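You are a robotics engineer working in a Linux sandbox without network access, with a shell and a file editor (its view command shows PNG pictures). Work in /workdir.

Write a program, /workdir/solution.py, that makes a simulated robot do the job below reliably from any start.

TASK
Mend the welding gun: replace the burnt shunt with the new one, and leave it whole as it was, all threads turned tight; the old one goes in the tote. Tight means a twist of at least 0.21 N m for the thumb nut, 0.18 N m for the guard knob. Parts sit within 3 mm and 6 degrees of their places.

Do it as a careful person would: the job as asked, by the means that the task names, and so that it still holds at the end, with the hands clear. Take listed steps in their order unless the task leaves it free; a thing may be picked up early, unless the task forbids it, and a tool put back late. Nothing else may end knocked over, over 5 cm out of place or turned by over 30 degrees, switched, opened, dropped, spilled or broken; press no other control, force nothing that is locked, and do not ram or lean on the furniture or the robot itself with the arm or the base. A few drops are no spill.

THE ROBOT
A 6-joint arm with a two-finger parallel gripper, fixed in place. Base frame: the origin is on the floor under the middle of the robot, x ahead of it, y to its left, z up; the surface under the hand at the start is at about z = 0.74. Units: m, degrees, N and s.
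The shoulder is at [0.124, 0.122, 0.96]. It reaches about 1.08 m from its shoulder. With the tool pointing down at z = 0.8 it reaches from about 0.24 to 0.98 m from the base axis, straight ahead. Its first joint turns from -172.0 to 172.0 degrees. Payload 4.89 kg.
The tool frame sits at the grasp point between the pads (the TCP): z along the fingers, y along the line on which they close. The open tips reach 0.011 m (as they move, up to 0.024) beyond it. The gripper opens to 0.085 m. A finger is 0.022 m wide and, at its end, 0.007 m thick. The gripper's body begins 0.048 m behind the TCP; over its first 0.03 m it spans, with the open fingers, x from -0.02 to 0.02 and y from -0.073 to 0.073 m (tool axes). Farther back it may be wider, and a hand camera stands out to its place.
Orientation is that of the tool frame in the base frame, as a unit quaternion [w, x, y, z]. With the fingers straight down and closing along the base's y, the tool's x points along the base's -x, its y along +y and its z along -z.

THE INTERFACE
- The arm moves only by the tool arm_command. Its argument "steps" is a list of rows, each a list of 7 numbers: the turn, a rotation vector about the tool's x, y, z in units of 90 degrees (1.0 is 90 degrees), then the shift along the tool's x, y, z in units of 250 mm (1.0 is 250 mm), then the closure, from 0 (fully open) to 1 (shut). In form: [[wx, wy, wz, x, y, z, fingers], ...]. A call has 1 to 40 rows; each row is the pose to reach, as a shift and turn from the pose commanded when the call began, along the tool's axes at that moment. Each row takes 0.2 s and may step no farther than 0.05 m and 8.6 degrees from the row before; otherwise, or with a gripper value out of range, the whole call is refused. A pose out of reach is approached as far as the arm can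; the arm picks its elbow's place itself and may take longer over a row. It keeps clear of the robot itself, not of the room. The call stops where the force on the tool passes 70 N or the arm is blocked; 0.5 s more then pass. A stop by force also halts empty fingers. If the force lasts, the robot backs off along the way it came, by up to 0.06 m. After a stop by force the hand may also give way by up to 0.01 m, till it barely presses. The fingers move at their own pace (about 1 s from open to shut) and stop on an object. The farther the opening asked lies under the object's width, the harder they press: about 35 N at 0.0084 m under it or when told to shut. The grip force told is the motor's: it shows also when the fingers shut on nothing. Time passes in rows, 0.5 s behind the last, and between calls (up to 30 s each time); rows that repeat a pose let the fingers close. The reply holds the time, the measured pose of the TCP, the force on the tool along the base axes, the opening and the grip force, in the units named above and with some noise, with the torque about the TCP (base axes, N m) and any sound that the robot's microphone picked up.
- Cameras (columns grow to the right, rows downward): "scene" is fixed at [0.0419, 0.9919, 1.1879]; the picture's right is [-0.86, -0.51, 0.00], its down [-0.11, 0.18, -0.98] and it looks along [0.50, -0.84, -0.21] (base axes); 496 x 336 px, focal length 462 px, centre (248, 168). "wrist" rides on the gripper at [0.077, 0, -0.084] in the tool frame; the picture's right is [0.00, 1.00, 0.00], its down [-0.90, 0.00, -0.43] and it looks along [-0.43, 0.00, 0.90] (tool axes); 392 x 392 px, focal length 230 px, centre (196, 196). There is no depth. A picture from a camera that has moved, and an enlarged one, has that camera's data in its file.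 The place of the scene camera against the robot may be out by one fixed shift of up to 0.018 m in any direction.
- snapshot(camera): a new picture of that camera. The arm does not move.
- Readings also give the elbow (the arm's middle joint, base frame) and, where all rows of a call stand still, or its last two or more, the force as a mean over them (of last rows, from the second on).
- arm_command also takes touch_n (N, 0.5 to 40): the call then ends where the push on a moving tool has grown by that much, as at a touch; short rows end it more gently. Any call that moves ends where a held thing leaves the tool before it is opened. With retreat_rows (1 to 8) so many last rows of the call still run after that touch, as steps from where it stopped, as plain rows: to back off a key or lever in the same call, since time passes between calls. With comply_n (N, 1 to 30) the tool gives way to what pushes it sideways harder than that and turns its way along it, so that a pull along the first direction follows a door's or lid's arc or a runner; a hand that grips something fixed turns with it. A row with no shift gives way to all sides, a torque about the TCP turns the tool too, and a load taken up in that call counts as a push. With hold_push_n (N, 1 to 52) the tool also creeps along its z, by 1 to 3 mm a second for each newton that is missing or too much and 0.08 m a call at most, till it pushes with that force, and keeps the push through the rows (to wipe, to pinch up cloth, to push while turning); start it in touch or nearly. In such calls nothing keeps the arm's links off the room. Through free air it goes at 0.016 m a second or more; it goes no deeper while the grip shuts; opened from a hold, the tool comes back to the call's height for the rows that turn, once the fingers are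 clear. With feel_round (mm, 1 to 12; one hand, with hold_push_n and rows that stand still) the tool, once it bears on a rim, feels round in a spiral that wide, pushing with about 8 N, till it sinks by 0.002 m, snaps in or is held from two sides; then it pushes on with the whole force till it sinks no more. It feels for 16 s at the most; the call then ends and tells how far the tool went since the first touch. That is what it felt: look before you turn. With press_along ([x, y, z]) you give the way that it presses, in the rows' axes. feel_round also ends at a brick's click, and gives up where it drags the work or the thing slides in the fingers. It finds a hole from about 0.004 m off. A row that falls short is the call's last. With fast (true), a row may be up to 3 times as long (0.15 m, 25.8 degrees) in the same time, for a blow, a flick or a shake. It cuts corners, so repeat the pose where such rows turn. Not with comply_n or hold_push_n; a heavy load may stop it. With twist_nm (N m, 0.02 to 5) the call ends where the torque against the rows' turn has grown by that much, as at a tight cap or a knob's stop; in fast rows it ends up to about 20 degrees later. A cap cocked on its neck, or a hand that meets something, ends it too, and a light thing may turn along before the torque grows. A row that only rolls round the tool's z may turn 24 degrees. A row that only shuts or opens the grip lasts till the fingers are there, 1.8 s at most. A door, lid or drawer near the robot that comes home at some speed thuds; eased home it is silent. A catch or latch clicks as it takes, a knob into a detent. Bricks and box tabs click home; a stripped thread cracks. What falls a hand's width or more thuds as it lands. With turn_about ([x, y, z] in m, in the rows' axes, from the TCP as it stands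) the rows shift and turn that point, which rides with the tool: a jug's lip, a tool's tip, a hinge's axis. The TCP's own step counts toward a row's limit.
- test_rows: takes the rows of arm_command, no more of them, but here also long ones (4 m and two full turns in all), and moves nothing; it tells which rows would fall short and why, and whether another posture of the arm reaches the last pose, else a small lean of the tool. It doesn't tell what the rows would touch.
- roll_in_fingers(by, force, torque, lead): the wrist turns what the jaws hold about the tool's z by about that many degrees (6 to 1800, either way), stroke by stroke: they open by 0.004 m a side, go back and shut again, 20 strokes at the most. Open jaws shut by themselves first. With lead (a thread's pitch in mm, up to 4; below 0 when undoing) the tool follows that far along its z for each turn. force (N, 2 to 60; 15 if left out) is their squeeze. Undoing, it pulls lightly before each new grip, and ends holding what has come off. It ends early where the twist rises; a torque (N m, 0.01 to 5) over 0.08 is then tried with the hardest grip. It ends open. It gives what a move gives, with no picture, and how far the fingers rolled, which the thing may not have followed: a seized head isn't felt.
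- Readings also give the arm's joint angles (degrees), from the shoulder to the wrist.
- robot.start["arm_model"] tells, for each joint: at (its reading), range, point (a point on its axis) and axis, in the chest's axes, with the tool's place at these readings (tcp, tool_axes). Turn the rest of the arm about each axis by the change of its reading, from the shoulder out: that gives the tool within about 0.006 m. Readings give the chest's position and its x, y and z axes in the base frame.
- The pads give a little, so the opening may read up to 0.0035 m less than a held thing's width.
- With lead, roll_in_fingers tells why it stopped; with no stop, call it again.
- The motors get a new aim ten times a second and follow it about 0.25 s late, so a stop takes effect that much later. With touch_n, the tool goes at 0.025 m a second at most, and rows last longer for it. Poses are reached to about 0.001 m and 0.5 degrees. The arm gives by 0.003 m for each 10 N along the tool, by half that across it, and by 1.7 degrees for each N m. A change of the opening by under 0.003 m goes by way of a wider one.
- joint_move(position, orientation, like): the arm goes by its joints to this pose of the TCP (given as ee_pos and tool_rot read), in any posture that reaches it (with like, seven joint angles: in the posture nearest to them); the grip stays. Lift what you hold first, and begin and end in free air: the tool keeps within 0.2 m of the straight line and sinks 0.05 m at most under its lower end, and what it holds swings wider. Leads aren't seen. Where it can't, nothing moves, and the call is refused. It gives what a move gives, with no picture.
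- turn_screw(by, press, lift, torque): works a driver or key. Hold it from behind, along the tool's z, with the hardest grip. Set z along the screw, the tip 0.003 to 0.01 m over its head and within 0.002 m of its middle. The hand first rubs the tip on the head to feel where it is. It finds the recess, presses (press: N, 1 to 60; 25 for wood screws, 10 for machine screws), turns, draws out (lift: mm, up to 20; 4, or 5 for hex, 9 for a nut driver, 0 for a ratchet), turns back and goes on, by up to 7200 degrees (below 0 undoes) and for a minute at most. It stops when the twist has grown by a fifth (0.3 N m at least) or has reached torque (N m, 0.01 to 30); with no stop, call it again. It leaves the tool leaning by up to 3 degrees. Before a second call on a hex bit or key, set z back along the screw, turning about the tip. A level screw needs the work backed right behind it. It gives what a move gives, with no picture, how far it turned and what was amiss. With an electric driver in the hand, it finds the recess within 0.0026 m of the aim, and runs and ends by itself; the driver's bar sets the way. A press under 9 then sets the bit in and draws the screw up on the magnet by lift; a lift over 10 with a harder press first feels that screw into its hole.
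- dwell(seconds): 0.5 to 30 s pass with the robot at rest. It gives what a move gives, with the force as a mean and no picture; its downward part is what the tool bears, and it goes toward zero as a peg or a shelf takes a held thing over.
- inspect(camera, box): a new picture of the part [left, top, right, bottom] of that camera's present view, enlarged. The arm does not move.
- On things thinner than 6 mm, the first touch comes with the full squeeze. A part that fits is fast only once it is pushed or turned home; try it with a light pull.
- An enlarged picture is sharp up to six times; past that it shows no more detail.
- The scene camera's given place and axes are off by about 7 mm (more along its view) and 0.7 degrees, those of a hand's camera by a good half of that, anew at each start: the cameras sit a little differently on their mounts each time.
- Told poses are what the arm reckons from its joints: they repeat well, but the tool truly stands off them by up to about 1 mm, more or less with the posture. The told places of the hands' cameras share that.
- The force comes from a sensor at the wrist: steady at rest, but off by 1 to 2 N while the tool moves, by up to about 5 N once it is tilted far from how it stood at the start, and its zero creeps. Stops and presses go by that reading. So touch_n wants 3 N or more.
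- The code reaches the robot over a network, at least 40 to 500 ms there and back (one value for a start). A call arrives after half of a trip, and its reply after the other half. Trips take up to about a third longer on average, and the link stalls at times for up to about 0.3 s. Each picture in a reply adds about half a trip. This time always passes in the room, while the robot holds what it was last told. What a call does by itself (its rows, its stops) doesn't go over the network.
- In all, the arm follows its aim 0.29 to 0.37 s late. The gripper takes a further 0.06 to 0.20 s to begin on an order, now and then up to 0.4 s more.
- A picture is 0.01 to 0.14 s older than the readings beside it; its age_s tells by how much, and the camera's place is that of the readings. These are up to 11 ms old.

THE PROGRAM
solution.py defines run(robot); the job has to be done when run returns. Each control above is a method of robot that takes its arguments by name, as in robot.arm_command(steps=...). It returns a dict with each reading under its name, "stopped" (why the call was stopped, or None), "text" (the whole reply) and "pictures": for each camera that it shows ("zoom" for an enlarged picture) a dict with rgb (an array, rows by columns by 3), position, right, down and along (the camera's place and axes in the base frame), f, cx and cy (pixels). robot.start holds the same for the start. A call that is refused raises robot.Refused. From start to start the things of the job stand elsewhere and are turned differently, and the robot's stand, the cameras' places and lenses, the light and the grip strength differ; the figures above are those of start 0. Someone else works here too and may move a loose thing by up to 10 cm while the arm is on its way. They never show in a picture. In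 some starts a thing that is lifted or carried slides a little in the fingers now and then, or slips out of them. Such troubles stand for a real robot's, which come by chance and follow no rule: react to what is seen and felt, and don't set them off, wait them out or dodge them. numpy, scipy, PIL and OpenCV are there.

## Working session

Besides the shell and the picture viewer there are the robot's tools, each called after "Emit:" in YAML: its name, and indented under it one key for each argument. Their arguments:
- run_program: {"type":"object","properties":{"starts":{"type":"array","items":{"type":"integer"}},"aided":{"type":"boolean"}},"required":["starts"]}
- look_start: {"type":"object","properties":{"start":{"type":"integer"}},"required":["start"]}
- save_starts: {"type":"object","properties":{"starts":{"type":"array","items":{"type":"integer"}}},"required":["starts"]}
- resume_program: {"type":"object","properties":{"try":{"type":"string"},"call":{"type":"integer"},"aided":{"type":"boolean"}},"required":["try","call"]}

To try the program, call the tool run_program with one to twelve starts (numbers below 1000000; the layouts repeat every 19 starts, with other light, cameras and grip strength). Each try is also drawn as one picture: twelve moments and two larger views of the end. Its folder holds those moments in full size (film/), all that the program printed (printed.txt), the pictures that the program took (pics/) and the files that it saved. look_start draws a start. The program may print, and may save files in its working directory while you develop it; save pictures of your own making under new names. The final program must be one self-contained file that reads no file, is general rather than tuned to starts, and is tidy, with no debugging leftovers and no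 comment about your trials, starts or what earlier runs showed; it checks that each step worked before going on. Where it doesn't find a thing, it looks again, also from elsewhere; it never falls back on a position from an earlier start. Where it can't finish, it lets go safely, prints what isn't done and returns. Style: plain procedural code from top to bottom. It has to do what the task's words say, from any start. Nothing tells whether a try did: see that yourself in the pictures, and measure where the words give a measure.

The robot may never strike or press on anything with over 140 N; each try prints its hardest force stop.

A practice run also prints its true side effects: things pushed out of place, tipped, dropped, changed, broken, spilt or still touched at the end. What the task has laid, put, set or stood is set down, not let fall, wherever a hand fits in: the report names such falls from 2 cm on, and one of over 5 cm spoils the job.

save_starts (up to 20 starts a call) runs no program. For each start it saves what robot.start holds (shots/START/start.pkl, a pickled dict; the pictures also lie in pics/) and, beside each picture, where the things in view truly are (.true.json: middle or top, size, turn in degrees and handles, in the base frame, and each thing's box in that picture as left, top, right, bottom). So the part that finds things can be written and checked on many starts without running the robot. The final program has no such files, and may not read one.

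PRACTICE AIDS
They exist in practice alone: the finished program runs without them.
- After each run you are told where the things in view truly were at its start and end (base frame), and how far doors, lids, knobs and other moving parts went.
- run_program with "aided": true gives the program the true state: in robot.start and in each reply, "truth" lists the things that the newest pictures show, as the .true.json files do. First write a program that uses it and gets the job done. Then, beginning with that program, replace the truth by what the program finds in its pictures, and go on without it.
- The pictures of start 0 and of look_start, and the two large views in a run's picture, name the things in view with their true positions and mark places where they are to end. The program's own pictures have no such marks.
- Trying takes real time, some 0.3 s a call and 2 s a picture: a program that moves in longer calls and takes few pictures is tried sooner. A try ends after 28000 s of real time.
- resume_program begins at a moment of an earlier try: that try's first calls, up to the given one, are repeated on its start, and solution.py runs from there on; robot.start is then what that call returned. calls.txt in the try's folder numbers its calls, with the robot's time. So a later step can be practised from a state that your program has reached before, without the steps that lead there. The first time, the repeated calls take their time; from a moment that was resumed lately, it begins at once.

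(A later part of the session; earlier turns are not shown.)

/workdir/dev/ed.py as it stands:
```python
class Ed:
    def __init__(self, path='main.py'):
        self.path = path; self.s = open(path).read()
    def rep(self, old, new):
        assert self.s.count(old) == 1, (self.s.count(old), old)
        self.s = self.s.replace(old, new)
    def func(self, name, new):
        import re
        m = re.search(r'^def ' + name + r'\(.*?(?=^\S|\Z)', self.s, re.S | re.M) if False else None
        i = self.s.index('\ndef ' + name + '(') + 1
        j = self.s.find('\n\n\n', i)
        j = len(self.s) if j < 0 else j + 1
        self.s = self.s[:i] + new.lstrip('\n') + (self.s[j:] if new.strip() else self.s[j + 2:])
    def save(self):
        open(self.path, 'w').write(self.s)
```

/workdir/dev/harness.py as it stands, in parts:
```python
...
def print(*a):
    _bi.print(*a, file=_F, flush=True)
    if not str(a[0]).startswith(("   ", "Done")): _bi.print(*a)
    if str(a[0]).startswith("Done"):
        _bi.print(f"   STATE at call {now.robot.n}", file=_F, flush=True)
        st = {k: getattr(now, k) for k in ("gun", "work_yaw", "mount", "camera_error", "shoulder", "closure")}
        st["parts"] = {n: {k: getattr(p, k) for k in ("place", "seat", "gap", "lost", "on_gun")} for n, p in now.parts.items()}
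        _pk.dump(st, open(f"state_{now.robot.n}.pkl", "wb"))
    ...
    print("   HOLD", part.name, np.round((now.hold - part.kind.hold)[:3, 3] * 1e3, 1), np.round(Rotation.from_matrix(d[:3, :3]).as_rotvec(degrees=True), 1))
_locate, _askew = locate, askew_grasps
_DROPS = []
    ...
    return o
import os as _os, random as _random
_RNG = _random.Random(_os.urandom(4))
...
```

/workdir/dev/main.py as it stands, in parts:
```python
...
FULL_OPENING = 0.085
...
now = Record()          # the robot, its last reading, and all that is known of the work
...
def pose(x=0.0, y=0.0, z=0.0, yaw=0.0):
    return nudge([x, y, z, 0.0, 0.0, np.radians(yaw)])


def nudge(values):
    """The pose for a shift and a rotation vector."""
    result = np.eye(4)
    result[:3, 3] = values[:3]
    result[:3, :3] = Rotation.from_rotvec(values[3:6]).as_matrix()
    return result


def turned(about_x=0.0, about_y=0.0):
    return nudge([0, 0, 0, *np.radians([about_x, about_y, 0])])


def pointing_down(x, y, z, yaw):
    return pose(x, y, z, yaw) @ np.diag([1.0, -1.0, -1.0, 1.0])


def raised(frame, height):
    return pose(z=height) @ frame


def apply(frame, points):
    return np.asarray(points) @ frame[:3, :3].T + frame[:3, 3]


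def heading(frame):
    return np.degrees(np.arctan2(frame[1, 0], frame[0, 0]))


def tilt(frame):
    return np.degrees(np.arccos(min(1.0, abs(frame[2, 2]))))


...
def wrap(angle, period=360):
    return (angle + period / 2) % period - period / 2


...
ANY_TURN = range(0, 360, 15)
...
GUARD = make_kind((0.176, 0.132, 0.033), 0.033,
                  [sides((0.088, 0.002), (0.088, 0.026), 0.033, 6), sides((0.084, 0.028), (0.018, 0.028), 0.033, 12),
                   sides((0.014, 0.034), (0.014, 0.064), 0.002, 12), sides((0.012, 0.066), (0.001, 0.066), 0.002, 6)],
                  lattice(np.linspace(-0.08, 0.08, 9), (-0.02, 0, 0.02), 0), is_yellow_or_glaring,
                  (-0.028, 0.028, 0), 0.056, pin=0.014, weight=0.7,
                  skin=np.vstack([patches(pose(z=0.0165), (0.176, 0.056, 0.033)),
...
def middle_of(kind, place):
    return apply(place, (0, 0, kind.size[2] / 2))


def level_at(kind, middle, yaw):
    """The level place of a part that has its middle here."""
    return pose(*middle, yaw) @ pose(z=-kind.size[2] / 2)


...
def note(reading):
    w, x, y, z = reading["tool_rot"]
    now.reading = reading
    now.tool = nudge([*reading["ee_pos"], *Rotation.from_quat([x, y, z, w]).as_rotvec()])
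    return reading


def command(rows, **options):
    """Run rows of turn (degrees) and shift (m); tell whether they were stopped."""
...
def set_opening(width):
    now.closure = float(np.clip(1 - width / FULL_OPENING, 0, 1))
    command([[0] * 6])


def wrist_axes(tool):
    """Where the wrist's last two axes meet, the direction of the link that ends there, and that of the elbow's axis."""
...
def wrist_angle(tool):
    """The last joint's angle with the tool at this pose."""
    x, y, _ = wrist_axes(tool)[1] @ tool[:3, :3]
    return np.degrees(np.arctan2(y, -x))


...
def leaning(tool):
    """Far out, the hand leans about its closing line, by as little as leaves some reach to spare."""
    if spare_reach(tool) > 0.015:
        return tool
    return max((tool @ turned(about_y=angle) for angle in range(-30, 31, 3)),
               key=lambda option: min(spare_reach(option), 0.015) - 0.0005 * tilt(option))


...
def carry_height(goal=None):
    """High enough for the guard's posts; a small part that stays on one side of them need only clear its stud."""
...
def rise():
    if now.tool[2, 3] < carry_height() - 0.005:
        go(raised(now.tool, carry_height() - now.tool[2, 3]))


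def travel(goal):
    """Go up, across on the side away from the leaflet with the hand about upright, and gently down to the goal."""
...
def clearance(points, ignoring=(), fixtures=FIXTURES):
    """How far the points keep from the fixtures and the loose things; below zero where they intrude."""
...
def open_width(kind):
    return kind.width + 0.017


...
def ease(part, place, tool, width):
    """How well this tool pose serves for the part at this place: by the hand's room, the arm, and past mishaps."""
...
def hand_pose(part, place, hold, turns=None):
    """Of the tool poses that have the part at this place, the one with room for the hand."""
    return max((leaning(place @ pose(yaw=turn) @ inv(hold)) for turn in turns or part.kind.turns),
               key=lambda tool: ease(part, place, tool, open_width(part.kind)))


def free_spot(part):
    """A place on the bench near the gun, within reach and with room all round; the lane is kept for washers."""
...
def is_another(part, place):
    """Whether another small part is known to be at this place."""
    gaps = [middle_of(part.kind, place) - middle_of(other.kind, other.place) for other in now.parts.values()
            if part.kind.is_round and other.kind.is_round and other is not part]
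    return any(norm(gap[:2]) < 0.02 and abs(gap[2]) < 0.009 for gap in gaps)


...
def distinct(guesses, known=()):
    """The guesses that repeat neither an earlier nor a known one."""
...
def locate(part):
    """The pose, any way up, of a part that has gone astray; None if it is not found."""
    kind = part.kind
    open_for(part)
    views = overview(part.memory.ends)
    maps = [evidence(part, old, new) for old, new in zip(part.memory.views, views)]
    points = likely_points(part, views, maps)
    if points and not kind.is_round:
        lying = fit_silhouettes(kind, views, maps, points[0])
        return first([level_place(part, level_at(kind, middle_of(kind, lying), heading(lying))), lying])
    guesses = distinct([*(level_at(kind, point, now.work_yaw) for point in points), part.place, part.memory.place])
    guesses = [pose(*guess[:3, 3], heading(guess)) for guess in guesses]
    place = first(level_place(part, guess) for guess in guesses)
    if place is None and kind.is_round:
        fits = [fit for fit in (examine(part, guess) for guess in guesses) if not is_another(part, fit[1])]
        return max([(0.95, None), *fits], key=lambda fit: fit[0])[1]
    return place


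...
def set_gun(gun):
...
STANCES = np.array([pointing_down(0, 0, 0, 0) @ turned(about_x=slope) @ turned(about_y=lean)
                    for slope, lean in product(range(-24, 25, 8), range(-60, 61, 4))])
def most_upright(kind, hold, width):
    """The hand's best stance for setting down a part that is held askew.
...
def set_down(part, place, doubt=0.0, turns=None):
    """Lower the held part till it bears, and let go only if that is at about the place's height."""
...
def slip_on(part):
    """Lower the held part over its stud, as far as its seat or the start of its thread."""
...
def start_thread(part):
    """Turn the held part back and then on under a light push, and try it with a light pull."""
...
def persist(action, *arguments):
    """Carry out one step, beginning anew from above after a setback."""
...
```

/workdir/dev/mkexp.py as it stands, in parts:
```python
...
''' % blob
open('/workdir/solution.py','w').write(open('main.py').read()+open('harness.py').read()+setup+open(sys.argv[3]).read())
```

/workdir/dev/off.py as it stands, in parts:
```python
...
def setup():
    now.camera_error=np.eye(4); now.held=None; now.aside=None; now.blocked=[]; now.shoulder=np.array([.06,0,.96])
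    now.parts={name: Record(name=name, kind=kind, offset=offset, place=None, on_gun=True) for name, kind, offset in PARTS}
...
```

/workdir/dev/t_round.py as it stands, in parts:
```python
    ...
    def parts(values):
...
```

```bash
cd /workdir/dev; cat > e2.py <<'EOF'
from ed import Ed
e = Ed()
e.rep('''    guesses = distinct([*(level_at(kind, point, now.work_yaw) for point in points), part.place, part.memory.place])
    guesses = [pose(*guess[:3, 3], heading(guess)) for guess in guesses]
''', '''    earlier = [level_at(kind, middle_of(kind, place), heading(place)) for place in (part.place, part.memory.place)]
    guesses = distinct([level_at(kind, point, now.work_yaw) for point in points] + earlier)
''')
e.save()
h = Ed('harness.py')
i = h.s.index('_locate, _askew = locate'); j = h.s.index('import os as _os')
h.s = h.s[:i] + '''_locate, _askew, _examine, _likely, _fitsil, _set_down = locate, askew_grasps, examine, likely_points, fit_silhouettes, set_down
_DROPS = []; _EXAMS = []
def _true_all(part):
    key = {"knob": "knob", "guard": "shunt guard", "burnt shunt": "burnt", "new shunt": "new shunt"}.get(part.name, part.name.split()[-1])
    return [(np.round(apply(inv(now.gun), t["centre"]), 3).tolist(), round(float(wrap(t["yaw"] + 90 - heading(now.gun)))), t.get("tilt")) for t in now.robot.truth or [] if key in t["name"] and "centre" in t]
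def _show(kind, p):
    return None if p is None else (np.round(apply(inv(now.gun) @ p, (0, 0, kind.size[2] / 2)), 3).tolist(), np.round(Rotation.from_matrix((inv(now.gun) @ p)[:3, :3]).as_euler("xyz", degrees=True)).tolist())
def likely_points(part, views, maps):
    g = _likely(part, views, maps)
    _DROPS.append(dict(name=part.name, before=[v.index for v in part.memory.views], after=[v.index for v in views], ends=part.memory.ends, place=part.memory.place, gun=now.gun, truth=now.robot.truth, guesses=[pose(*p) for p in g]))
    _pk.dump(_DROPS, open("drops.pkl", "wb"))
    print("   POINTS", part.name, [np.round(apply(inv(now.gun), p), 3).tolist() for p in g], "TRUE", _true_all(part))
    return g
def fit_silhouettes(kind, views, maps, point):
    p = _fitsil(kind, views, maps, point); print("   SILH", _show(kind, p)); return p
def examine(part, guess):
    m, p = _examine(part, guess)
    _EXAMS.append(dict(name=part.name, views=list(range(len(_LOG) - 3, len(_LOG))), point=middle_of(part.kind, guess), gun=now.gun, truth=now.robot.truth, merit=m, pose=p))
    _pk.dump(_EXAMS, open("exams.pkl", "wb"))
    print("   EXAM", part.name, f"@{len(_LOG) - 3}", round(m, 2), _show(part.kind, p), "other" if is_another(part, p) else "")
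    return m, p
def locate(part):
    p = _locate(part)
    print("   LOCATE", part.name, _show(part.kind, p), "TRUE", _true_all(part), "t", now.reading["time_s"])
    _pk.dump(_LOG, open("log.pkl", "wb"))
    return p
def askew_grasps(part, lying):
    o = list(_askew(part, lying)); m, tool, above, w = max(o, key=lambda o: o[0]); r = inv(now.gun) @ tool
    a, hold = most_upright(part.kind, inv(tool) @ lying, w - 0.018)
    print("   FETCH", part.name, "merit", round(m, 4), "ease", round(ease(part, lying, tool, w), 4), "tcp", np.round(r[:3, 3], 3).tolist(), "h", round(heading(r)), "up", np.round(r[2, :3], 2).tolist(), "w", w, "awk", round(a), "stance up", np.round(hold[:3, 2], 2).tolist())
    return o
''' + h.s[j:]
h.save()
EOF
python e2.py; cat > t_plan.py <<'EOF'
import time
from off import *
setup(); now.gun=pose(0.47,0.5,0.74,45); set_gun(now.gun)
for n in ("new shunt","tote"): now.parts[n].place=now.gun@pose(0,0.33 if n=="tote" else -0.33)
def test(name,x,y,level,euler,yaw):
    part=now.parts[name]; k=part.kind
    L=pose(yaw=yaw)@nudge([0,0,0,*Rotation.from_euler("xyz",euler,degrees=True).as_rotvec()])@pose(z=-k.size[2]/2)
    L=now.gun@pose(x,y,level-apply(L,k.skin[:,:3])[:,2].min())@L
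    t0=time.time(); o=sorted(askew_grasps(part,L),key=lambda o:-o[0]); dt=time.time()-t0
    m,tool,above,w=o[0]; r=inv(now.gun)@tool; hold=inv(tool)@L; a,vh=most_upright(k,hold,w-0.018)
    part.on_gun=False; part.place=L
    spot=free_spot(part); goal=hand_pose(part,spot,vh,ANY_TURN); fin=goal@hold
    print(name,euler,yaw,"| merit %.4f ease %.4f"%(m,ease(part,L,tool,w)),"tcp",np.round(r[:3,3],3),"h",round(heading(r)),"up",np.round(r[2,:3],2),"w",w,"| awk",round(a),"stance",np.round(vh[:3,2],2),"left",round(np.degrees(np.arccos(fin[2,2]))),"spot",np.round((inv(now.gun)@spot)[:2,3],2),"h",round(heading(inv(now.gun)@goal)),"ease %.4f"%ease(part,spot,goal,open_width(k)),"%.1fs"%dt)
    part.on_gun=True; part.place=part.seat
    if name=="new shunt": part.on_gun=False; part.place=now.gun@pose(0,-0.33)
for yaw in (0,60,90):
    test("knob",-0.2,0.1,0,(90,0,0),yaw); test("knob",-0.2,0.1,0,(180,0,0),yaw); test("front nut",-0.2,0.1,0,(90,0,0),yaw); test("front washer",-0.2,0.1,0,(90,0,0),yaw)
    test("guard",-0.25,0.1,0,(180,0,0),yaw); test("burnt shunt",-0.25,0.1,0,(90,0,0),yaw); test("burnt shunt",-0.25,0.1,0,(180,28,0),yaw)
test("front washer",-0.092,0,0.01,(90,0,0),90); test("front washer",-0.104,0,0.01,(0,0,0),90); test("front washer",0,0,0.01,(0,0,0),90); test("front nut",-0.02,-0.1,0.01,(90,0,0),30)
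test("guard",-0.2,0,0,(0,-20,0),0)
EOF
python t_plan.py
```

```text
knob (90, 0, 0) 0 | merit 0.0044 ease 0.0077 tcp [-0.2    0.085  0.024] h 90 up [ 0.87  0.   -0.5 ] w 0.048 | awk 15 stance [-0.34  0.   -0.94] left 10 spot [-0.19 -0.12] h 180 ease 0.0097 0.5s
knob (180, 0, 0) 0 | merit -0.0060 ease 0.0082 tcp [-0.198  0.107  0.024] h -105 up [ 0.87 -0.   -0.5 ] w 0.048 | awk 97 stance [-0.59  0.   -0.81] left 84 spot [-0.19 -0.12] h 122 ease 0.0065 0.5s
front nut (90, 0, 0) 0 | merit 0.0042 ease 0.0078 tcp [-0.2    0.11   0.024] h -90 up [ 0.87  0.   -0.5 ] w 0.0474 | awk 16 stance [-0.34  0.   -0.94] left 170 spot [-0.19 -0.12] h -180 ease 0.0097 0.5s
front washer (90, 0, 0) 0 | merit 0.0040 ease 0.0078 tcp [-0.2    0.11   0.024] h -90 up [ 0.87  0.   -0.5 ] w 0.049 | awk 20 stance [-0.34  0.   -0.94] left 170 spot [-0.17  0.  ] h -180 ease 0.0099 0.5s
guard (180, 0, 0) 0 | merit -0.0016 ease 0.0100 tcp [-0.214  0.1    0.028] h 180 up [ 0.5  -0.   -0.87] w 0.074 | awk 105 stance [-0.87  0.   -0.5 ] left 90 spot [-0.27  0.14] h 151 ease 0.0088 0.2s
burnt shunt (90, 0, 0) 0 | merit 0.0047 ease 0.0078 tcp [-0.25   0.087  0.024] h 90 up [ 0.87  0.   -0.5 ] w 0.062 | awk 15 stance [-0.34  0.   -0.94] left 10 spot [-0.25 -0.1 ] h 105 ease 0.0079 0.5s
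burnt shunt (180, 28, 0) 0 | merit -0.0016 ease 0.0100 tcp [-0.227  0.1    0.041] h 180 up [-0.24 -0.   -0.97] w 0.05 | awk 93 stance [ 0.87  0.   -0.5 ] left 78 spot [-0.25 -0.1 ] h -180 ease 0.0099 0.5s
knob (90, 0, 0) 60 | merit 0.0040 ease 0.0091 tcp [-0.193  0.096  0.027] h 150 up [ 0.26  0.   -0.97] w 0.048 | awk 48 stance [-0.59  0.   -0.81] left 39 spot [-0.19 -0.12] h 120 ease 0.0084 0.5s
knob (180, 0, 0) 60 | merit -0.0060 ease 0.0082 tcp [-0.198  0.107  0.024] h -105 up [ 0.87 -0.   -0.5 ] w 0.048 | awk 97 stance [-0.59  0.   -0.81] left 84 spot [-0.19 -0.12] h 126 ease 0.0067 0.5s
front nut (90, 0, 0) 60 | merit 0.0055 ease 0.0090 tcp [-0.205  0.103  0.028] h 150 up [-0.47  0.   -0.88] w 0.0474 | awk 26 stance [ 0.79  0.   -0.62] left 170 spot [-0.19 -0.12] h 105 ease 0.0083 0.5s
front washer (90, 0, 0) 60 | merit 0.0052 ease 0.0090 tcp [-0.205  0.103  0.028] h 150 up [-0.47  0.   -0.88] w 0.049 | awk 30 stance [ 0.79  0.   -0.62] left 170 spot [-0.17  0.  ] h 60 ease 0.0068 0.5s
guard (180, 0, 0) 60 | merit -0.0012 ease 0.0086 tcp [-0.215  0.161  0.024] h -120 up [ 0.87 -0.   -0.5 ] w 0.074 | awk 75 stance [-0.87  0.   -0.5 ] left 60 spot [-0.27  0.14] h 150 ease 0.0088 0.2s
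burnt shunt (90, 0, 0) 60 | merit 0.0060 ease 0.0092 tcp [-0.24   0.095  0.026] h 150 up [ 0.71  0.   -0.71] w 0.062 | awk 19 stance [-0.59  0.   -0.81] left 9 spot [-0.25 -0.1 ] h 105 ease 0.0078 0.5s
burnt shunt (180, 28, 0) 60 | merit -0.0034 ease 0.0082 tcp [-0.238  0.12   0.041] h -120 up [-0.24 -0.   -0.97] w 0.05 | awk 93 stance [ 0.87  0.   -0.5 ] left 78 spot [-0.25 -0.1 ] h -180 ease 0.0099 0.5s
knob (90, 0, 0) 90 | merit 0.0048 ease 0.0100 tcp [-0.192  0.1    0.027] h 180 up [ 0.26  0.   -0.97] w 0.048 | awk 48 stance [-0.59  0.   -0.81] left 39 spot [-0.19 -0.12] h 120 ease 0.0084 0.5s
knob (180, 0, 0) 90 | merit -0.0060 ease 0.0082 tcp [-0.198  0.107  0.024] h -105 up [ 0.87 -0.   -0.5 ] w 0.048 | awk 97 stance [-0.59  0.   -0.81] left 84 spot [-0.19 -0.12] h 129 ease 0.0068 0.5s
front nut (90, 0, 0) 90 | merit 0.0064 ease 0.0100 tcp [-0.203  0.1    0.027] h 180 up [-0.24  0.   -0.97] w 0.0474 | awk 33 stance [ 0.87  0.   -0.5 ] left 164 spot [-0.19 -0.12] h 105 ease 0.0083 0.5s
front washer (90, 0, 0) 90 | merit 0.0060 ease 0.0100 tcp [-0.203  0.1    0.027] h 180 up [-0.24  0.   -0.97] w 0.049 | awk 36 stance [ 0.87  0.   -0.5 ] left 164 spot [-0.17  0.  ] h 60 ease 0.0069 0.5s
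guard (180, 0, 0) 90 | merit -0.0020 ease 0.0079 tcp [-0.25   0.03   0.024] h 90 up [ 0.87  0.   -0.5 ] w 0.074 | awk 75 stance [-0.87  0.   -0.5 ] left 60 spot [-0.27  0.14] h 150 ease 0.0088 0.2s
burnt shunt (90, 0, 0) 90 | merit 0.0068 ease 0.0100 tcp [-0.239  0.1    0.026] h 180 up [ 0.71  0.   -0.71] w 0.062 | awk 19 stance [-0.59  0.   -0.81] left 9 spot [-0.25 -0.1 ] h 105 ease 0.0078 0.5s
burnt shunt (180, 28, 0) 90 | merit -0.0024 ease 0.0078 tcp [-0.25   0.063  0.063] h 90 up [ 0.87  0.   -0.5 ] w 0.05 | awk 50 stance [-0.83  0.   -0.56] left 36 spot [-0.25 -0.1 ] h -120 ease 0.0074 0.5s
front washer (90, 0, 0) 90 | merit -0.0033 ease 0.0004 tcp [-0.098  0.     0.038] h 180 up [-0.47  0.   -0.88] w 0.049 | awk 30 stance [ 0.79  0.   -0.62] left 170 spot [-0.17  0.  ] h 60 ease 0.0068 0.5s
front washer (0, 0, 0) 90 | merit -0.0039 ease 0.0087 tcp [-0.116 -0.     0.038] h 180 up [-0.47  0.   -0.88] w 0.049 | awk 15 stance [-0.34  0.   -0.94] left 8 spot [-0.17  0.  ] h 180 ease 0.0099 0.5s
front washer (0, 0, 0) 90 | merit -0.0378 ease -0.0318 tcp [0.    0.    0.035] h 180 up [ 0.  0. -1.] w 0.049 | awk 10 stance [ 0.  0. -1.] left 0 spot [-0.17  0.  ] h 180 ease 0.0099 0.5s
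front nut (90, 0, 0) 30 | merit -0.0132 ease -0.0036 tcp [-0.017 -0.098  0.038] h -150 up [-0.24 -0.   -0.97] w 0.036 | awk 72 stance [ 0.   -0.41 -0.91] left 66 spot [-0.19 -0.12] h 171 ease 0.0098 0.5s
guard (0, -20, 0) 0 | merit 0.0081 ease 0.0099 tcp [-0.175  0.     0.065] h 180 up [-0.24  0.   -0.97] w 0.074 | awk 10 stance [ 0.  0. -1.] left 6 spot [-0.27  0.14] h 180 ease 0.0099 0.2s
```

```bash
cd /workdir/dev; cat > e3.py <<'EOF'
from ed import Ed
e = Ed()
e.rep('''    wrist = abs(wrist_angle(tool))
    return (min(room, 3 * room, 0.01) + reach - 0.03 * blocked - (wrist > 165) - 1e-5 * wrist
            - 2e-5 * abs(wrap(heading(tool) - now.work_yaw)))
''', '''    wrist = abs(wrist_angle(tool))
    return min(room, 3 * room, 0.01) + reach - 0.03 * blocked - (wrist > 165) - 1e-5 * wrist
''')
e.rep('''    """Of the tool poses that have the part at this place, the one with room for the hand."""
    return max((leaning(place @ pose(yaw=turn) @ inv(hold)) for turn in turns or part.kind.turns),
               key=lambda tool: ease(part, place, tool, open_width(part.kind)))
''', '''    """Of the tool poses that have the part at this place, the one with room for the hand and nearest the usual yaw."""
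    def merit(tool):
        return ease(part, place, tool, open_width(part.kind)) - 2e-5 * abs(wrap(heading(tool) - now.work_yaw))

    return max((leaning(place @ pose(yaw=turn) @ inv(hold)) for turn in turns or part.kind.turns), key=merit)
''')
e.rep("drawbacks = (1e-4 * most_upright(kind, hold, width)[0] + 2e-5 * abs(lean) - 3 * min(palm, fingers, 0.0)",
      "drawbacks = (1.3e-4 * most_upright(kind, hold, width)[0] + 4e-7 * lean ** 2 - 3 * min(palm, fingers, 0.0)")
e.save()
EOF
python e3.py; python t_plan.py | cut -c1-230
cat > expC.py <<'EOF'

class _Over(Exception): pass
_park = park
def _drop(part):
    now.held = None
    part.place, part.lost = pose(*now.tool[:2, 3], now.gun[2, 3], heading(now.tool @ now.hold)), True
    print("DROP", part.name, "at", np.round(apply(inv(now.gun) @ now.tool @ now.hold, (0, 0, 0)), 3), "tilt", round(tilt(now.tool)))
    set_opening(open_width(part.kind))
    command([[0, 0, 0, 0, 0, -0.003]] * 3)
def _tilted(part):
    for _ in range(400):
        big = not part.kind.is_round
        place = now.gun @ pose(_RNG.uniform(-0.28, -0.15), _RNG.uniform(-0.25, 0.25))
        lean = _RNG.uniform(70, 100) if part.kind is not GUARD else _RNG.uniform(0, 30)
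        tool = pointing_down(*place[:2, 3], now.gun[2, 3] + (_RNG.uniform(0.07, 0.11) if part.kind is not GUARD else 0.16), _RNG.uniform(-180, 180)) @ turned(about_y=lean)
        if part.kind is GUARD: tool = tool @ turned(about_x=_RNG.choice((-1, 1)) * _RNG.uniform(50, 75))
        if abs(tool[:3, 2] @ wrist_axes(tool)[2]) < 0.6 and abs(wrist_angle(tool)) < 130 and ease(part, place, tool, 0.05) > 0.007 and clearance(apply(tool @ now.hold, part.kind.skin[:, :3]) - [0, 0, 0.2], (part.name,)) > 0.02:
            up = pointing_down(*tool[:2, 3], carry_height() + 0.04, heading(tool @ turned(about_y=-lean)) if part.kind is not GUARD else heading(tool))
            travel(up)
            for share in (0.5, 1.0):
                turn = Rotation.from_matrix((inv(up) @ tool)[:3, :3]).as_rotvec() * share
                goal = up @ nudge([0, 0, 0, *turn]); rel = inv(now.tool) @ goal
                rv = Rotation.from_matrix(rel[:3, :3]).as_rotvec(degrees=True)
                command([[*(rv * k / 8), *(rel[:3, 3] * k / 8)] for k in (1, 2, 3, 4, 5, 6, 7, 8, 8)])
            d = inv(now.tool)[:3, :3] @ [0, 0, tool[2, 3] - now.tool[2, 3]]
            command([[0, 0, 0, *(d * k / 12)] for k in range(1, 13)])
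            _drop(part)
            d = inv(now.tool)[:3, :3] @ [0, 0, 0.12]
            command([[0, 0, 0, *(d * k / 4)] for k in range(1, 5)])
            rel = inv(now.tool) @ up; rv = Rotation.from_matrix(rel[:3, :3]).as_rotvec(degrees=True)
            command([[*(rv * k / 16), *(rel[:3, 3] * k / 16)] for k in range(1, 17)])
            return
    print("no tilted pose"); _drop(part)
def _fling(part, a, b, share):
    pa, pb = hand_pose(part, a, now.hold), hand_pose(part, b, now.hold)
    height = max(carry_height(pb), pa[2, 3])
    line = pb[:3, 3] - pa[:3, 3]; line[2] = 0; length = norm(line); u = line / length
    lead = min(0.08, share * length)
    travel(pose(*(u * (share * length - lead))) @ raised(pa, height - pa[2, 3]))
    d = inv(now.tool)[:3, :3] @ u
    shut, wide = now.closure, float(1 - open_width(part.kind) / FULL_OPENING)
    rows = [[0, 0, 0, *(d * lead * k / 2 / 0.25), shut if k < 3 else wide] for k in (1, 2, 3)]
    note(now.robot.arm_command(steps=np.array(rows + rows[-1:]).tolist()))
    _drop(part)
def _tilt_of(part):
    ts = _true_all(part); p = apply(inv(now.gun), part.memory.place[:3, 3])
    return min(ts, key=lambda t: norm(np.subtract(t[0], p)))[2] if ts else None
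def experiment():
    global TRIES
    TRIES = 4; dead = set(); tested = False
    while now.reading["time_s"] < 2300 and len(dead) < 3:
        name = _RNG.choice(["knob"] * 6 + ["front nut"] * 4 + ["front washer"] * 3 + ["guard"] * 4 + ["new shunt"] * 2)
        if name in dead: continue
        part = now.parts[name]
        try:
            persist(take, part, part.seat)
            try:
                if _RNG.random() < 0.6: _tilted(part)
                else: _fling(part, part.memory.place, part.seat, _RNG.uniform(0.25, 0.95))
            except Setback as why:
                print("natural", why)
            t0 = now.reading["time_s"]
            persist(take, part, part.seat)
            print("RESULT ok", name, "dt", round(now.reading["time_s"] - t0), "true tilt", _tilt_of(part))
            if name == "front nut" and not tested and (_tilt_of(part) or 0) > 150:
                tested = True
                try:
                    slip_on(part); start_thread(part); print("RESULT upside-down nut took on its thread")
                except Setback as why:
                    print("RESULT upside-down nut:", why)
            persist(_park, part)
        except Setback as why:
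            print("RESULT FAIL", name, why); dead.add(name)
            if now.held is not None: rise(); _drop(now.held)
            rise()
def park(part):
    if part.name == "rear nut": return
    if part.name == "rear washer":
        experiment(); raise _Over()
    _park(part)
_run2 = run
def run(robot):
    try: _run2(robot)
    except _Over: pass
EOF
cat main.py harness.py expC.py > ../solution.py; python -m py_compile ../solution.py; rm -rf ../__pycache__; nproc
```

```text
knob (90, 0, 0) 0 | merit 0.0055 ease 0.0094 tcp [-0.2    0.087  0.026] h 90 up [ 0.71  0.   -0.71] w 0.048 | awk 19 stance [-0.59  0.   -0.81] left 9 spot [-0.19 -0.12] h 120 ease 0.0096 0.5s
knob (180, 0, 0) 0 | merit -0.0076 ease 0.0097 tcp [-0.198  0.107  0.024] h -105 up [ 0.87 -0.   -0.5 ] w 0.048 | awk 97 stance [-0.59  0.   -0.81] left 84 spot [-0.19 -0.12] h 122 ease 0.0077 0.5s
front nut (90, 0, 0) 0 | merit 0.0053 ease 0.0096 tcp [-0.2    0.11   0.024] h -90 up [ 0.87  0.   -0.5 ] w 0.0474 | awk 16 stance [-0.34  0.   -0.94] left 170 spot [-0.19 -0.12] h -180 ease 0.0097 0.5s
front washer (90, 0, 0) 0 | merit 0.0050 ease 0.0096 tcp [-0.2    0.11   0.024] h -90 up [ 0.87  0.   -0.5 ] w 0.049 | awk 20 stance [-0.34  0.   -0.94] left 170 spot [-0.17  0.  ] h -180 ease 0.0099 0.5s
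guard (180, 0, 0) 0 | merit -0.0045 ease 0.0100 tcp [-0.214  0.1    0.028] h 180 up [ 0.5  -0.   -0.87] w 0.074 | awk 105 stance [-0.87  0.   -0.5 ] left 90 spot [-0.27  0.14] h 151 ease 0.0094 0.2s
burnt shunt (90, 0, 0) 0 | merit 0.0058 ease 0.0096 tcp [-0.25   0.087  0.024] h 90 up [ 0.87  0.   -0.5 ] w 0.062 | awk 15 stance [-0.34  0.   -0.94] left 10 spot [-0.25 -0.1 ] h 105 ease 0.0094 0.5s
burnt shunt (180, 28, 0) 0 | merit -0.0042 ease 0.0100 tcp [-0.227  0.1    0.041] h 180 up [-0.24 -0.   -0.97] w 0.05 | awk 93 stance [ 0.87  0.   -0.5 ] left 78 spot [-0.25 -0.1 ] h -180 ease 0.0099 0.5s
knob (90, 0, 0) 60 | merit 0.0033 ease 0.0097 tcp [-0.193  0.096  0.027] h 150 up [ 0.26  0.   -0.97] w 0.048 | awk 48 stance [-0.59  0.   -0.81] left 39 spot [-0.19 -0.12] h 120 ease 0.0096 0.5s
knob (180, 0, 0) 60 | merit -0.0076 ease 0.0097 tcp [-0.198  0.107  0.024] h -105 up [ 0.87 -0.   -0.5 ] w 0.048 | awk 97 stance [-0.59  0.   -0.81] left 84 spot [-0.19 -0.12] h 126 ease 0.0078 0.5s
front nut (90, 0, 0) 60 | merit 0.0056 ease 0.0096 tcp [-0.205  0.103  0.028] h 150 up [-0.47  0.   -0.88] w 0.0474 | awk 26 stance [ 0.79  0.   -0.62] left 170 spot [-0.19 -0.12] h 105 ease 0.0098 0.5s
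front washer (90, 0, 0) 60 | merit 0.0052 ease 0.0096 tcp [-0.205  0.103  0.028] h 150 up [-0.47  0.   -0.88] w 0.049 | awk 30 stance [ 0.79  0.   -0.62] left 170 spot [-0.17  0.  ] h 60 ease 0.0092 0.5s
guard (180, 0, 0) 60 | merit -0.0025 ease 0.0098 tcp [-0.215  0.161  0.024] h -120 up [ 0.87 -0.   -0.5 ] w 0.074 | awk 75 stance [-0.87  0.   -0.5 ] left 60 spot [-0.27  0.14] h 150 ease 0.0094 0.2s
burnt shunt (90, 0, 0) 60 | merit 0.0062 ease 0.0098 tcp [-0.24   0.095  0.026] h 150 up [ 0.71  0.   -0.71] w 0.062 | awk 19 stance [-0.59  0.   -0.81] left 9 spot [-0.25 -0.1 ] h 105 ease 0.0093 0.5s
burnt shunt (180, 28, 0) 60 | merit -0.0048 ease 0.0094 tcp [-0.238  0.12   0.041] h -120 up [-0.24 -0.   -0.97] w 0.05 | awk 93 stance [ 0.87  0.   -0.5 ] left 78 spot [-0.25 -0.1 ] h -180 ease 0.0099 0.5s
knob (90, 0, 0) 90 | merit 0.0036 ease 0.0100 tcp [-0.192  0.1    0.027] h 180 up [ 0.26  0.   -0.97] w 0.048 | awk 48 stance [-0.59  0.   -0.81] left 39 spot [-0.19 -0.12] h 120 ease 0.0096 0.5s
knob (180, 0, 0) 90 | merit -0.0076 ease 0.0097 tcp [-0.198  0.107  0.024] h -105 up [ 0.87 -0.   -0.5 ] w 0.048 | awk 97 stance [-0.59  0.   -0.81] left 84 spot [-0.19 -0.12] h 129 ease 0.0078 0.5s
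front nut (90, 0, 0) 90 | merit 0.0056 ease 0.0100 tcp [-0.203  0.1    0.027] h 180 up [-0.24  0.   -0.97] w 0.0474 | awk 33 stance [ 0.87  0.   -0.5 ] left 164 spot [-0.19 -0.12] h 105 ease 0.0098 0.5s
front washer (90, 0, 0) 90 | merit 0.0051 ease 0.0100 tcp [-0.203  0.1    0.027] h 180 up [-0.24  0.   -0.97] w 0.049 | awk 36 stance [ 0.87  0.   -0.5 ] left 164 spot [-0.17  0.  ] h 60 ease 0.0093 0.5s
guard (180, 0, 0) 90 | merit -0.0026 ease 0.0097 tcp [-0.25   0.03   0.024] h 90 up [ 0.87  0.   -0.5 ] w 0.074 | awk 75 stance [-0.87  0.   -0.5 ] left 60 spot [-0.27  0.14] h 150 ease 0.0094 0.2s
burnt shunt (90, 0, 0) 90 | merit 0.0063 ease 0.0100 tcp [-0.239  0.1    0.026] h 180 up [ 0.71  0.   -0.71] w 0.062 | awk 19 stance [-0.59  0.   -0.81] left 9 spot [-0.25 -0.1 ] h 105 ease 0.0093 0.5s
burnt shunt (180, 28, 0) 90 | merit -0.0024 ease 0.0096 tcp [-0.25   0.063  0.063] h 90 up [ 0.87  0.   -0.5 ] w 0.05 | awk 50 stance [-0.83  0.   -0.56] left 36 spot [-0.25 -0.1 ] h -120 ease 0.0086 0.5s
front washer (90, 0, 0) 90 | merit -0.0040 ease 0.0004 tcp [-0.098  0.     0.038] h 180 up [-0.47  0.   -0.88] w 0.049 | awk 30 stance [ 0.79  0.   -0.62] left 170 spot [-0.17  0.  ] h 60 ease 0.0092 0.5s
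front washer (0, 0, 0) 90 | merit -0.0041 ease 0.0087 tcp [-0.116 -0.     0.038] h 180 up [-0.47  0.   -0.88] w 0.049 | awk 15 stance [-0.34  0.   -0.94] left 8 spot [-0.17  0.  ] h 180 ease 0.0099 0.5s
front washer (0, 0, 0) 90 | merit -0.0381 ease -0.0318 tcp [0.    0.    0.035] h 180 up [ 0.  0. -1.] w 0.049 | awk 10 stance [ 0.  0. -1.] left 0 spot [-0.17  0.  ] h 180 ease 0.0099 0.5s
front nut (90, 0, 0) 30 | merit -0.0145 ease -0.0030 tcp [-0.017 -0.098  0.038] h -150 up [-0.24 -0.   -0.97] w 0.036 | awk 72 stance [ 0.   -0.41 -0.91] left 66 spot [-0.19 -0.12] h 171 ease 0.0100 0.5s
guard (0, -20, 0) 0 | merit 0.0080 ease 0.0099 tcp [-0.175  0.     0.065] h 180 up [-0.24  0.   -0.97] w 0.074 | awk 10 stance [ 0.  0. -1.] left 6 spot [-0.27  0.14] h 180 ease 0.0099 0.2s
2
```

```bash
cd /workdir/dev; cat > e4.py <<'EOF'
from ed import Ed
e = Ed()
e.rep('''    awkward = (np.maximum(left, 10) + 0.25 * lean''', '''    on_end = (abs(ups @ hold[:3, 0]) > 0.7) & (not kind.is_round)
    left[left > np.where(on_end, 65, 125)] = 180        # it would fall back on its head
    awkward = (np.maximum(left, 10) + 0.25 * lean''')
e.rep('''    held = STANCES[best] @ hold
    under = pose(*middle_of(kind, held)[:2], min(tips[best], foot[best]), heading(held))
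''', '''    under = pose(*middle_of(kind, STANCES[best] @ hold)[:2], min(tips[best], foot[best]))
''')
e.rep("set_down(part, spot, span / 2, ANY_TURN)", "set_down(part, spot, span / 2, SIDEWAYS)")
e.rep('''STANCES = np.array([pointing_down(0, 0, 0, 0) @ turned(about_x=slope) @ turned(about_y=lean)
                    for slope, lean in product(range(-24, 25, 8), range(-60, 61, 4))])
''', '''STANCES = np.array([pointing_down(0, 0, 0, 0) @ turned(about_x=slope) @ turned(about_y=lean)
                    for slope, lean in product(range(-24, 25, 8), range(-60, 61, 4))])
SIDEWAYS = (*range(60, 121, 15), *range(240, 301, 15))      # yaws in which the wrist leans clear of gun and robot
''')
e.func("level_at", '''
def level_at(kind, middle, yaw):
    """The level place of a part that has its middle here; every part looks the same after half a turn."""
    return pose(*middle, now.work_yaw + wrap(yaw - now.work_yaw, 180)) @ pose(z=-kind.size[2] / 2)
''')
e.rep("near = pose(*last[:2, 3], now.gun[2, 3], heading(last))", "near = pose(*last[:2, 3], now.gun[2, 3], now.work_yaw)")
e.save()
EOF
python e4.py; sed -i 's/vh,ANY_TURN/vh,SIDEWAYS/' t_plan.py; python t_plan.py | cut -c1-230 | grep "guard\|shunt\|knob (90"; cat main.py harness.py expC.py > ../solution.py; python -m py_compile ../solution.py; rm -rf ../__pycache__; grep -n "heading(tote\|tote.place" main.py
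```

```text
knob (90, 0, 0) 0 | merit 0.0055 ease 0.0094 tcp [-0.2    0.087  0.026] h 90 up [ 0.71  0.   -0.71] w 0.048 | awk 19 stance [-0.59  0.   -0.81] left 9 spot [-0.19 -0.12] h 120 ease 0.0096 0.5s
guard (180, 0, 0) 0 | merit -0.0139 ease 0.0100 tcp [-0.22   0.1    0.029] h 180 up [ 0. -0. -1.] w 0.074 | awk 180 stance [ 0.  0. -1.] left 180 spot [-0.27  0.14] h -120 ease 0.0095 0.2s
burnt shunt (90, 0, 0) 0 | merit 0.0058 ease 0.0096 tcp [-0.25   0.087  0.024] h 90 up [ 0.87  0.   -0.5 ] w 0.062 | awk 15 stance [-0.34  0.   -0.94] left 10 spot [-0.25 -0.1 ] h 105 ease 0.0094 0.5s
burnt shunt (180, 28, 0) 0 | merit -0.0104 ease 0.0043 tcp [-0.258  0.1    0.062] h 180 up [-0.47 -0.   -0.88] w 0.05 | awk 79 stance [ 0.87  0.   -0.5 ] left 64 spot [-0.25 -0.1 ] h 120 ease 0.0099 0.5s
knob (90, 0, 0) 60 | merit 0.0033 ease 0.0097 tcp [-0.193  0.096  0.027] h 150 up [ 0.26  0.   -0.97] w 0.048 | awk 48 stance [-0.59  0.   -0.81] left 39 spot [-0.19 -0.12] h 120 ease 0.0096 0.5s
guard (180, 0, 0) 60 | merit -0.0025 ease 0.0098 tcp [-0.215  0.161  0.024] h -120 up [ 0.87 -0.   -0.5 ] w 0.074 | awk 75 stance [-0.87  0.   -0.5 ] left 60 spot [-0.27  0.14] h 120 ease 0.0088 0.2s
burnt shunt (90, 0, 0) 60 | merit 0.0062 ease 0.0098 tcp [-0.24   0.095  0.026] h 150 up [ 0.71  0.   -0.71] w 0.062 | awk 19 stance [-0.59  0.   -0.81] left 9 spot [-0.25 -0.1 ] h 105 ease 0.0093 0.5s
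burnt shunt (180, 28, 0) 60 | merit -0.0077 ease 0.0070 tcp [-0.254  0.093  0.062] h -120 up [-0.47 -0.   -0.88] w 0.05 | awk 79 stance [ 0.87  0.   -0.5 ] left 64 spot [-0.25 -0.1 ] h 120 ease 0.0099 0.5s
knob (90, 0, 0) 90 | merit 0.0036 ease 0.0100 tcp [-0.192  0.1    0.027] h 180 up [ 0.26  0.   -0.97] w 0.048 | awk 48 stance [-0.59  0.   -0.81] left 39 spot [-0.19 -0.12] h 120 ease 0.0096 0.5s
guard (180, 0, 0) 90 | merit -0.0026 ease 0.0097 tcp [-0.25   0.03   0.024] h 90 up [ 0.87  0.   -0.5 ] w 0.074 | awk 75 stance [-0.87  0.   -0.5 ] left 60 spot [-0.27  0.14] h 120 ease 0.0088 0.2s
burnt shunt (90, 0, 0) 90 | merit 0.0063 ease 0.0100 tcp [-0.239  0.1    0.026] h 180 up [ 0.71  0.   -0.71] w 0.062 | awk 19 stance [-0.59  0.   -0.81] left 9 spot [-0.25 -0.1 ] h 105 ease 0.0093 0.5s
burnt shunt (180, 28, 0) 90 | merit -0.0024 ease 0.0096 tcp [-0.25   0.063  0.063] h 90 up [ 0.87  0.   -0.5 ] w 0.05 | awk 50 stance [-0.83  0.   -0.56] left 36 spot [-0.25 -0.1 ] h -120 ease 0.0086 0.5s
guard (0, -20, 0) 0 | merit 0.0080 ease 0.0099 tcp [-0.175  0.     0.065] h 180 up [-0.24  0.   -0.97] w 0.074 | awk 10 stance [ 0.  0. -1.] left 6 spot [-0.27  0.14] h -120 ease 0.0095 0.2s
1294:    take(part, tote.place)
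1297:        travel(raised(hand_pose(part, tote.place, now.hold), TOTE.top + 0.025))
1298:        place = look_closely(tote, tote.place, 0.12)
1302:        moved, tote.place = apart(place, tote.place), place
1311:    if place is None or apart(place, tote.place) > 0.04:
```

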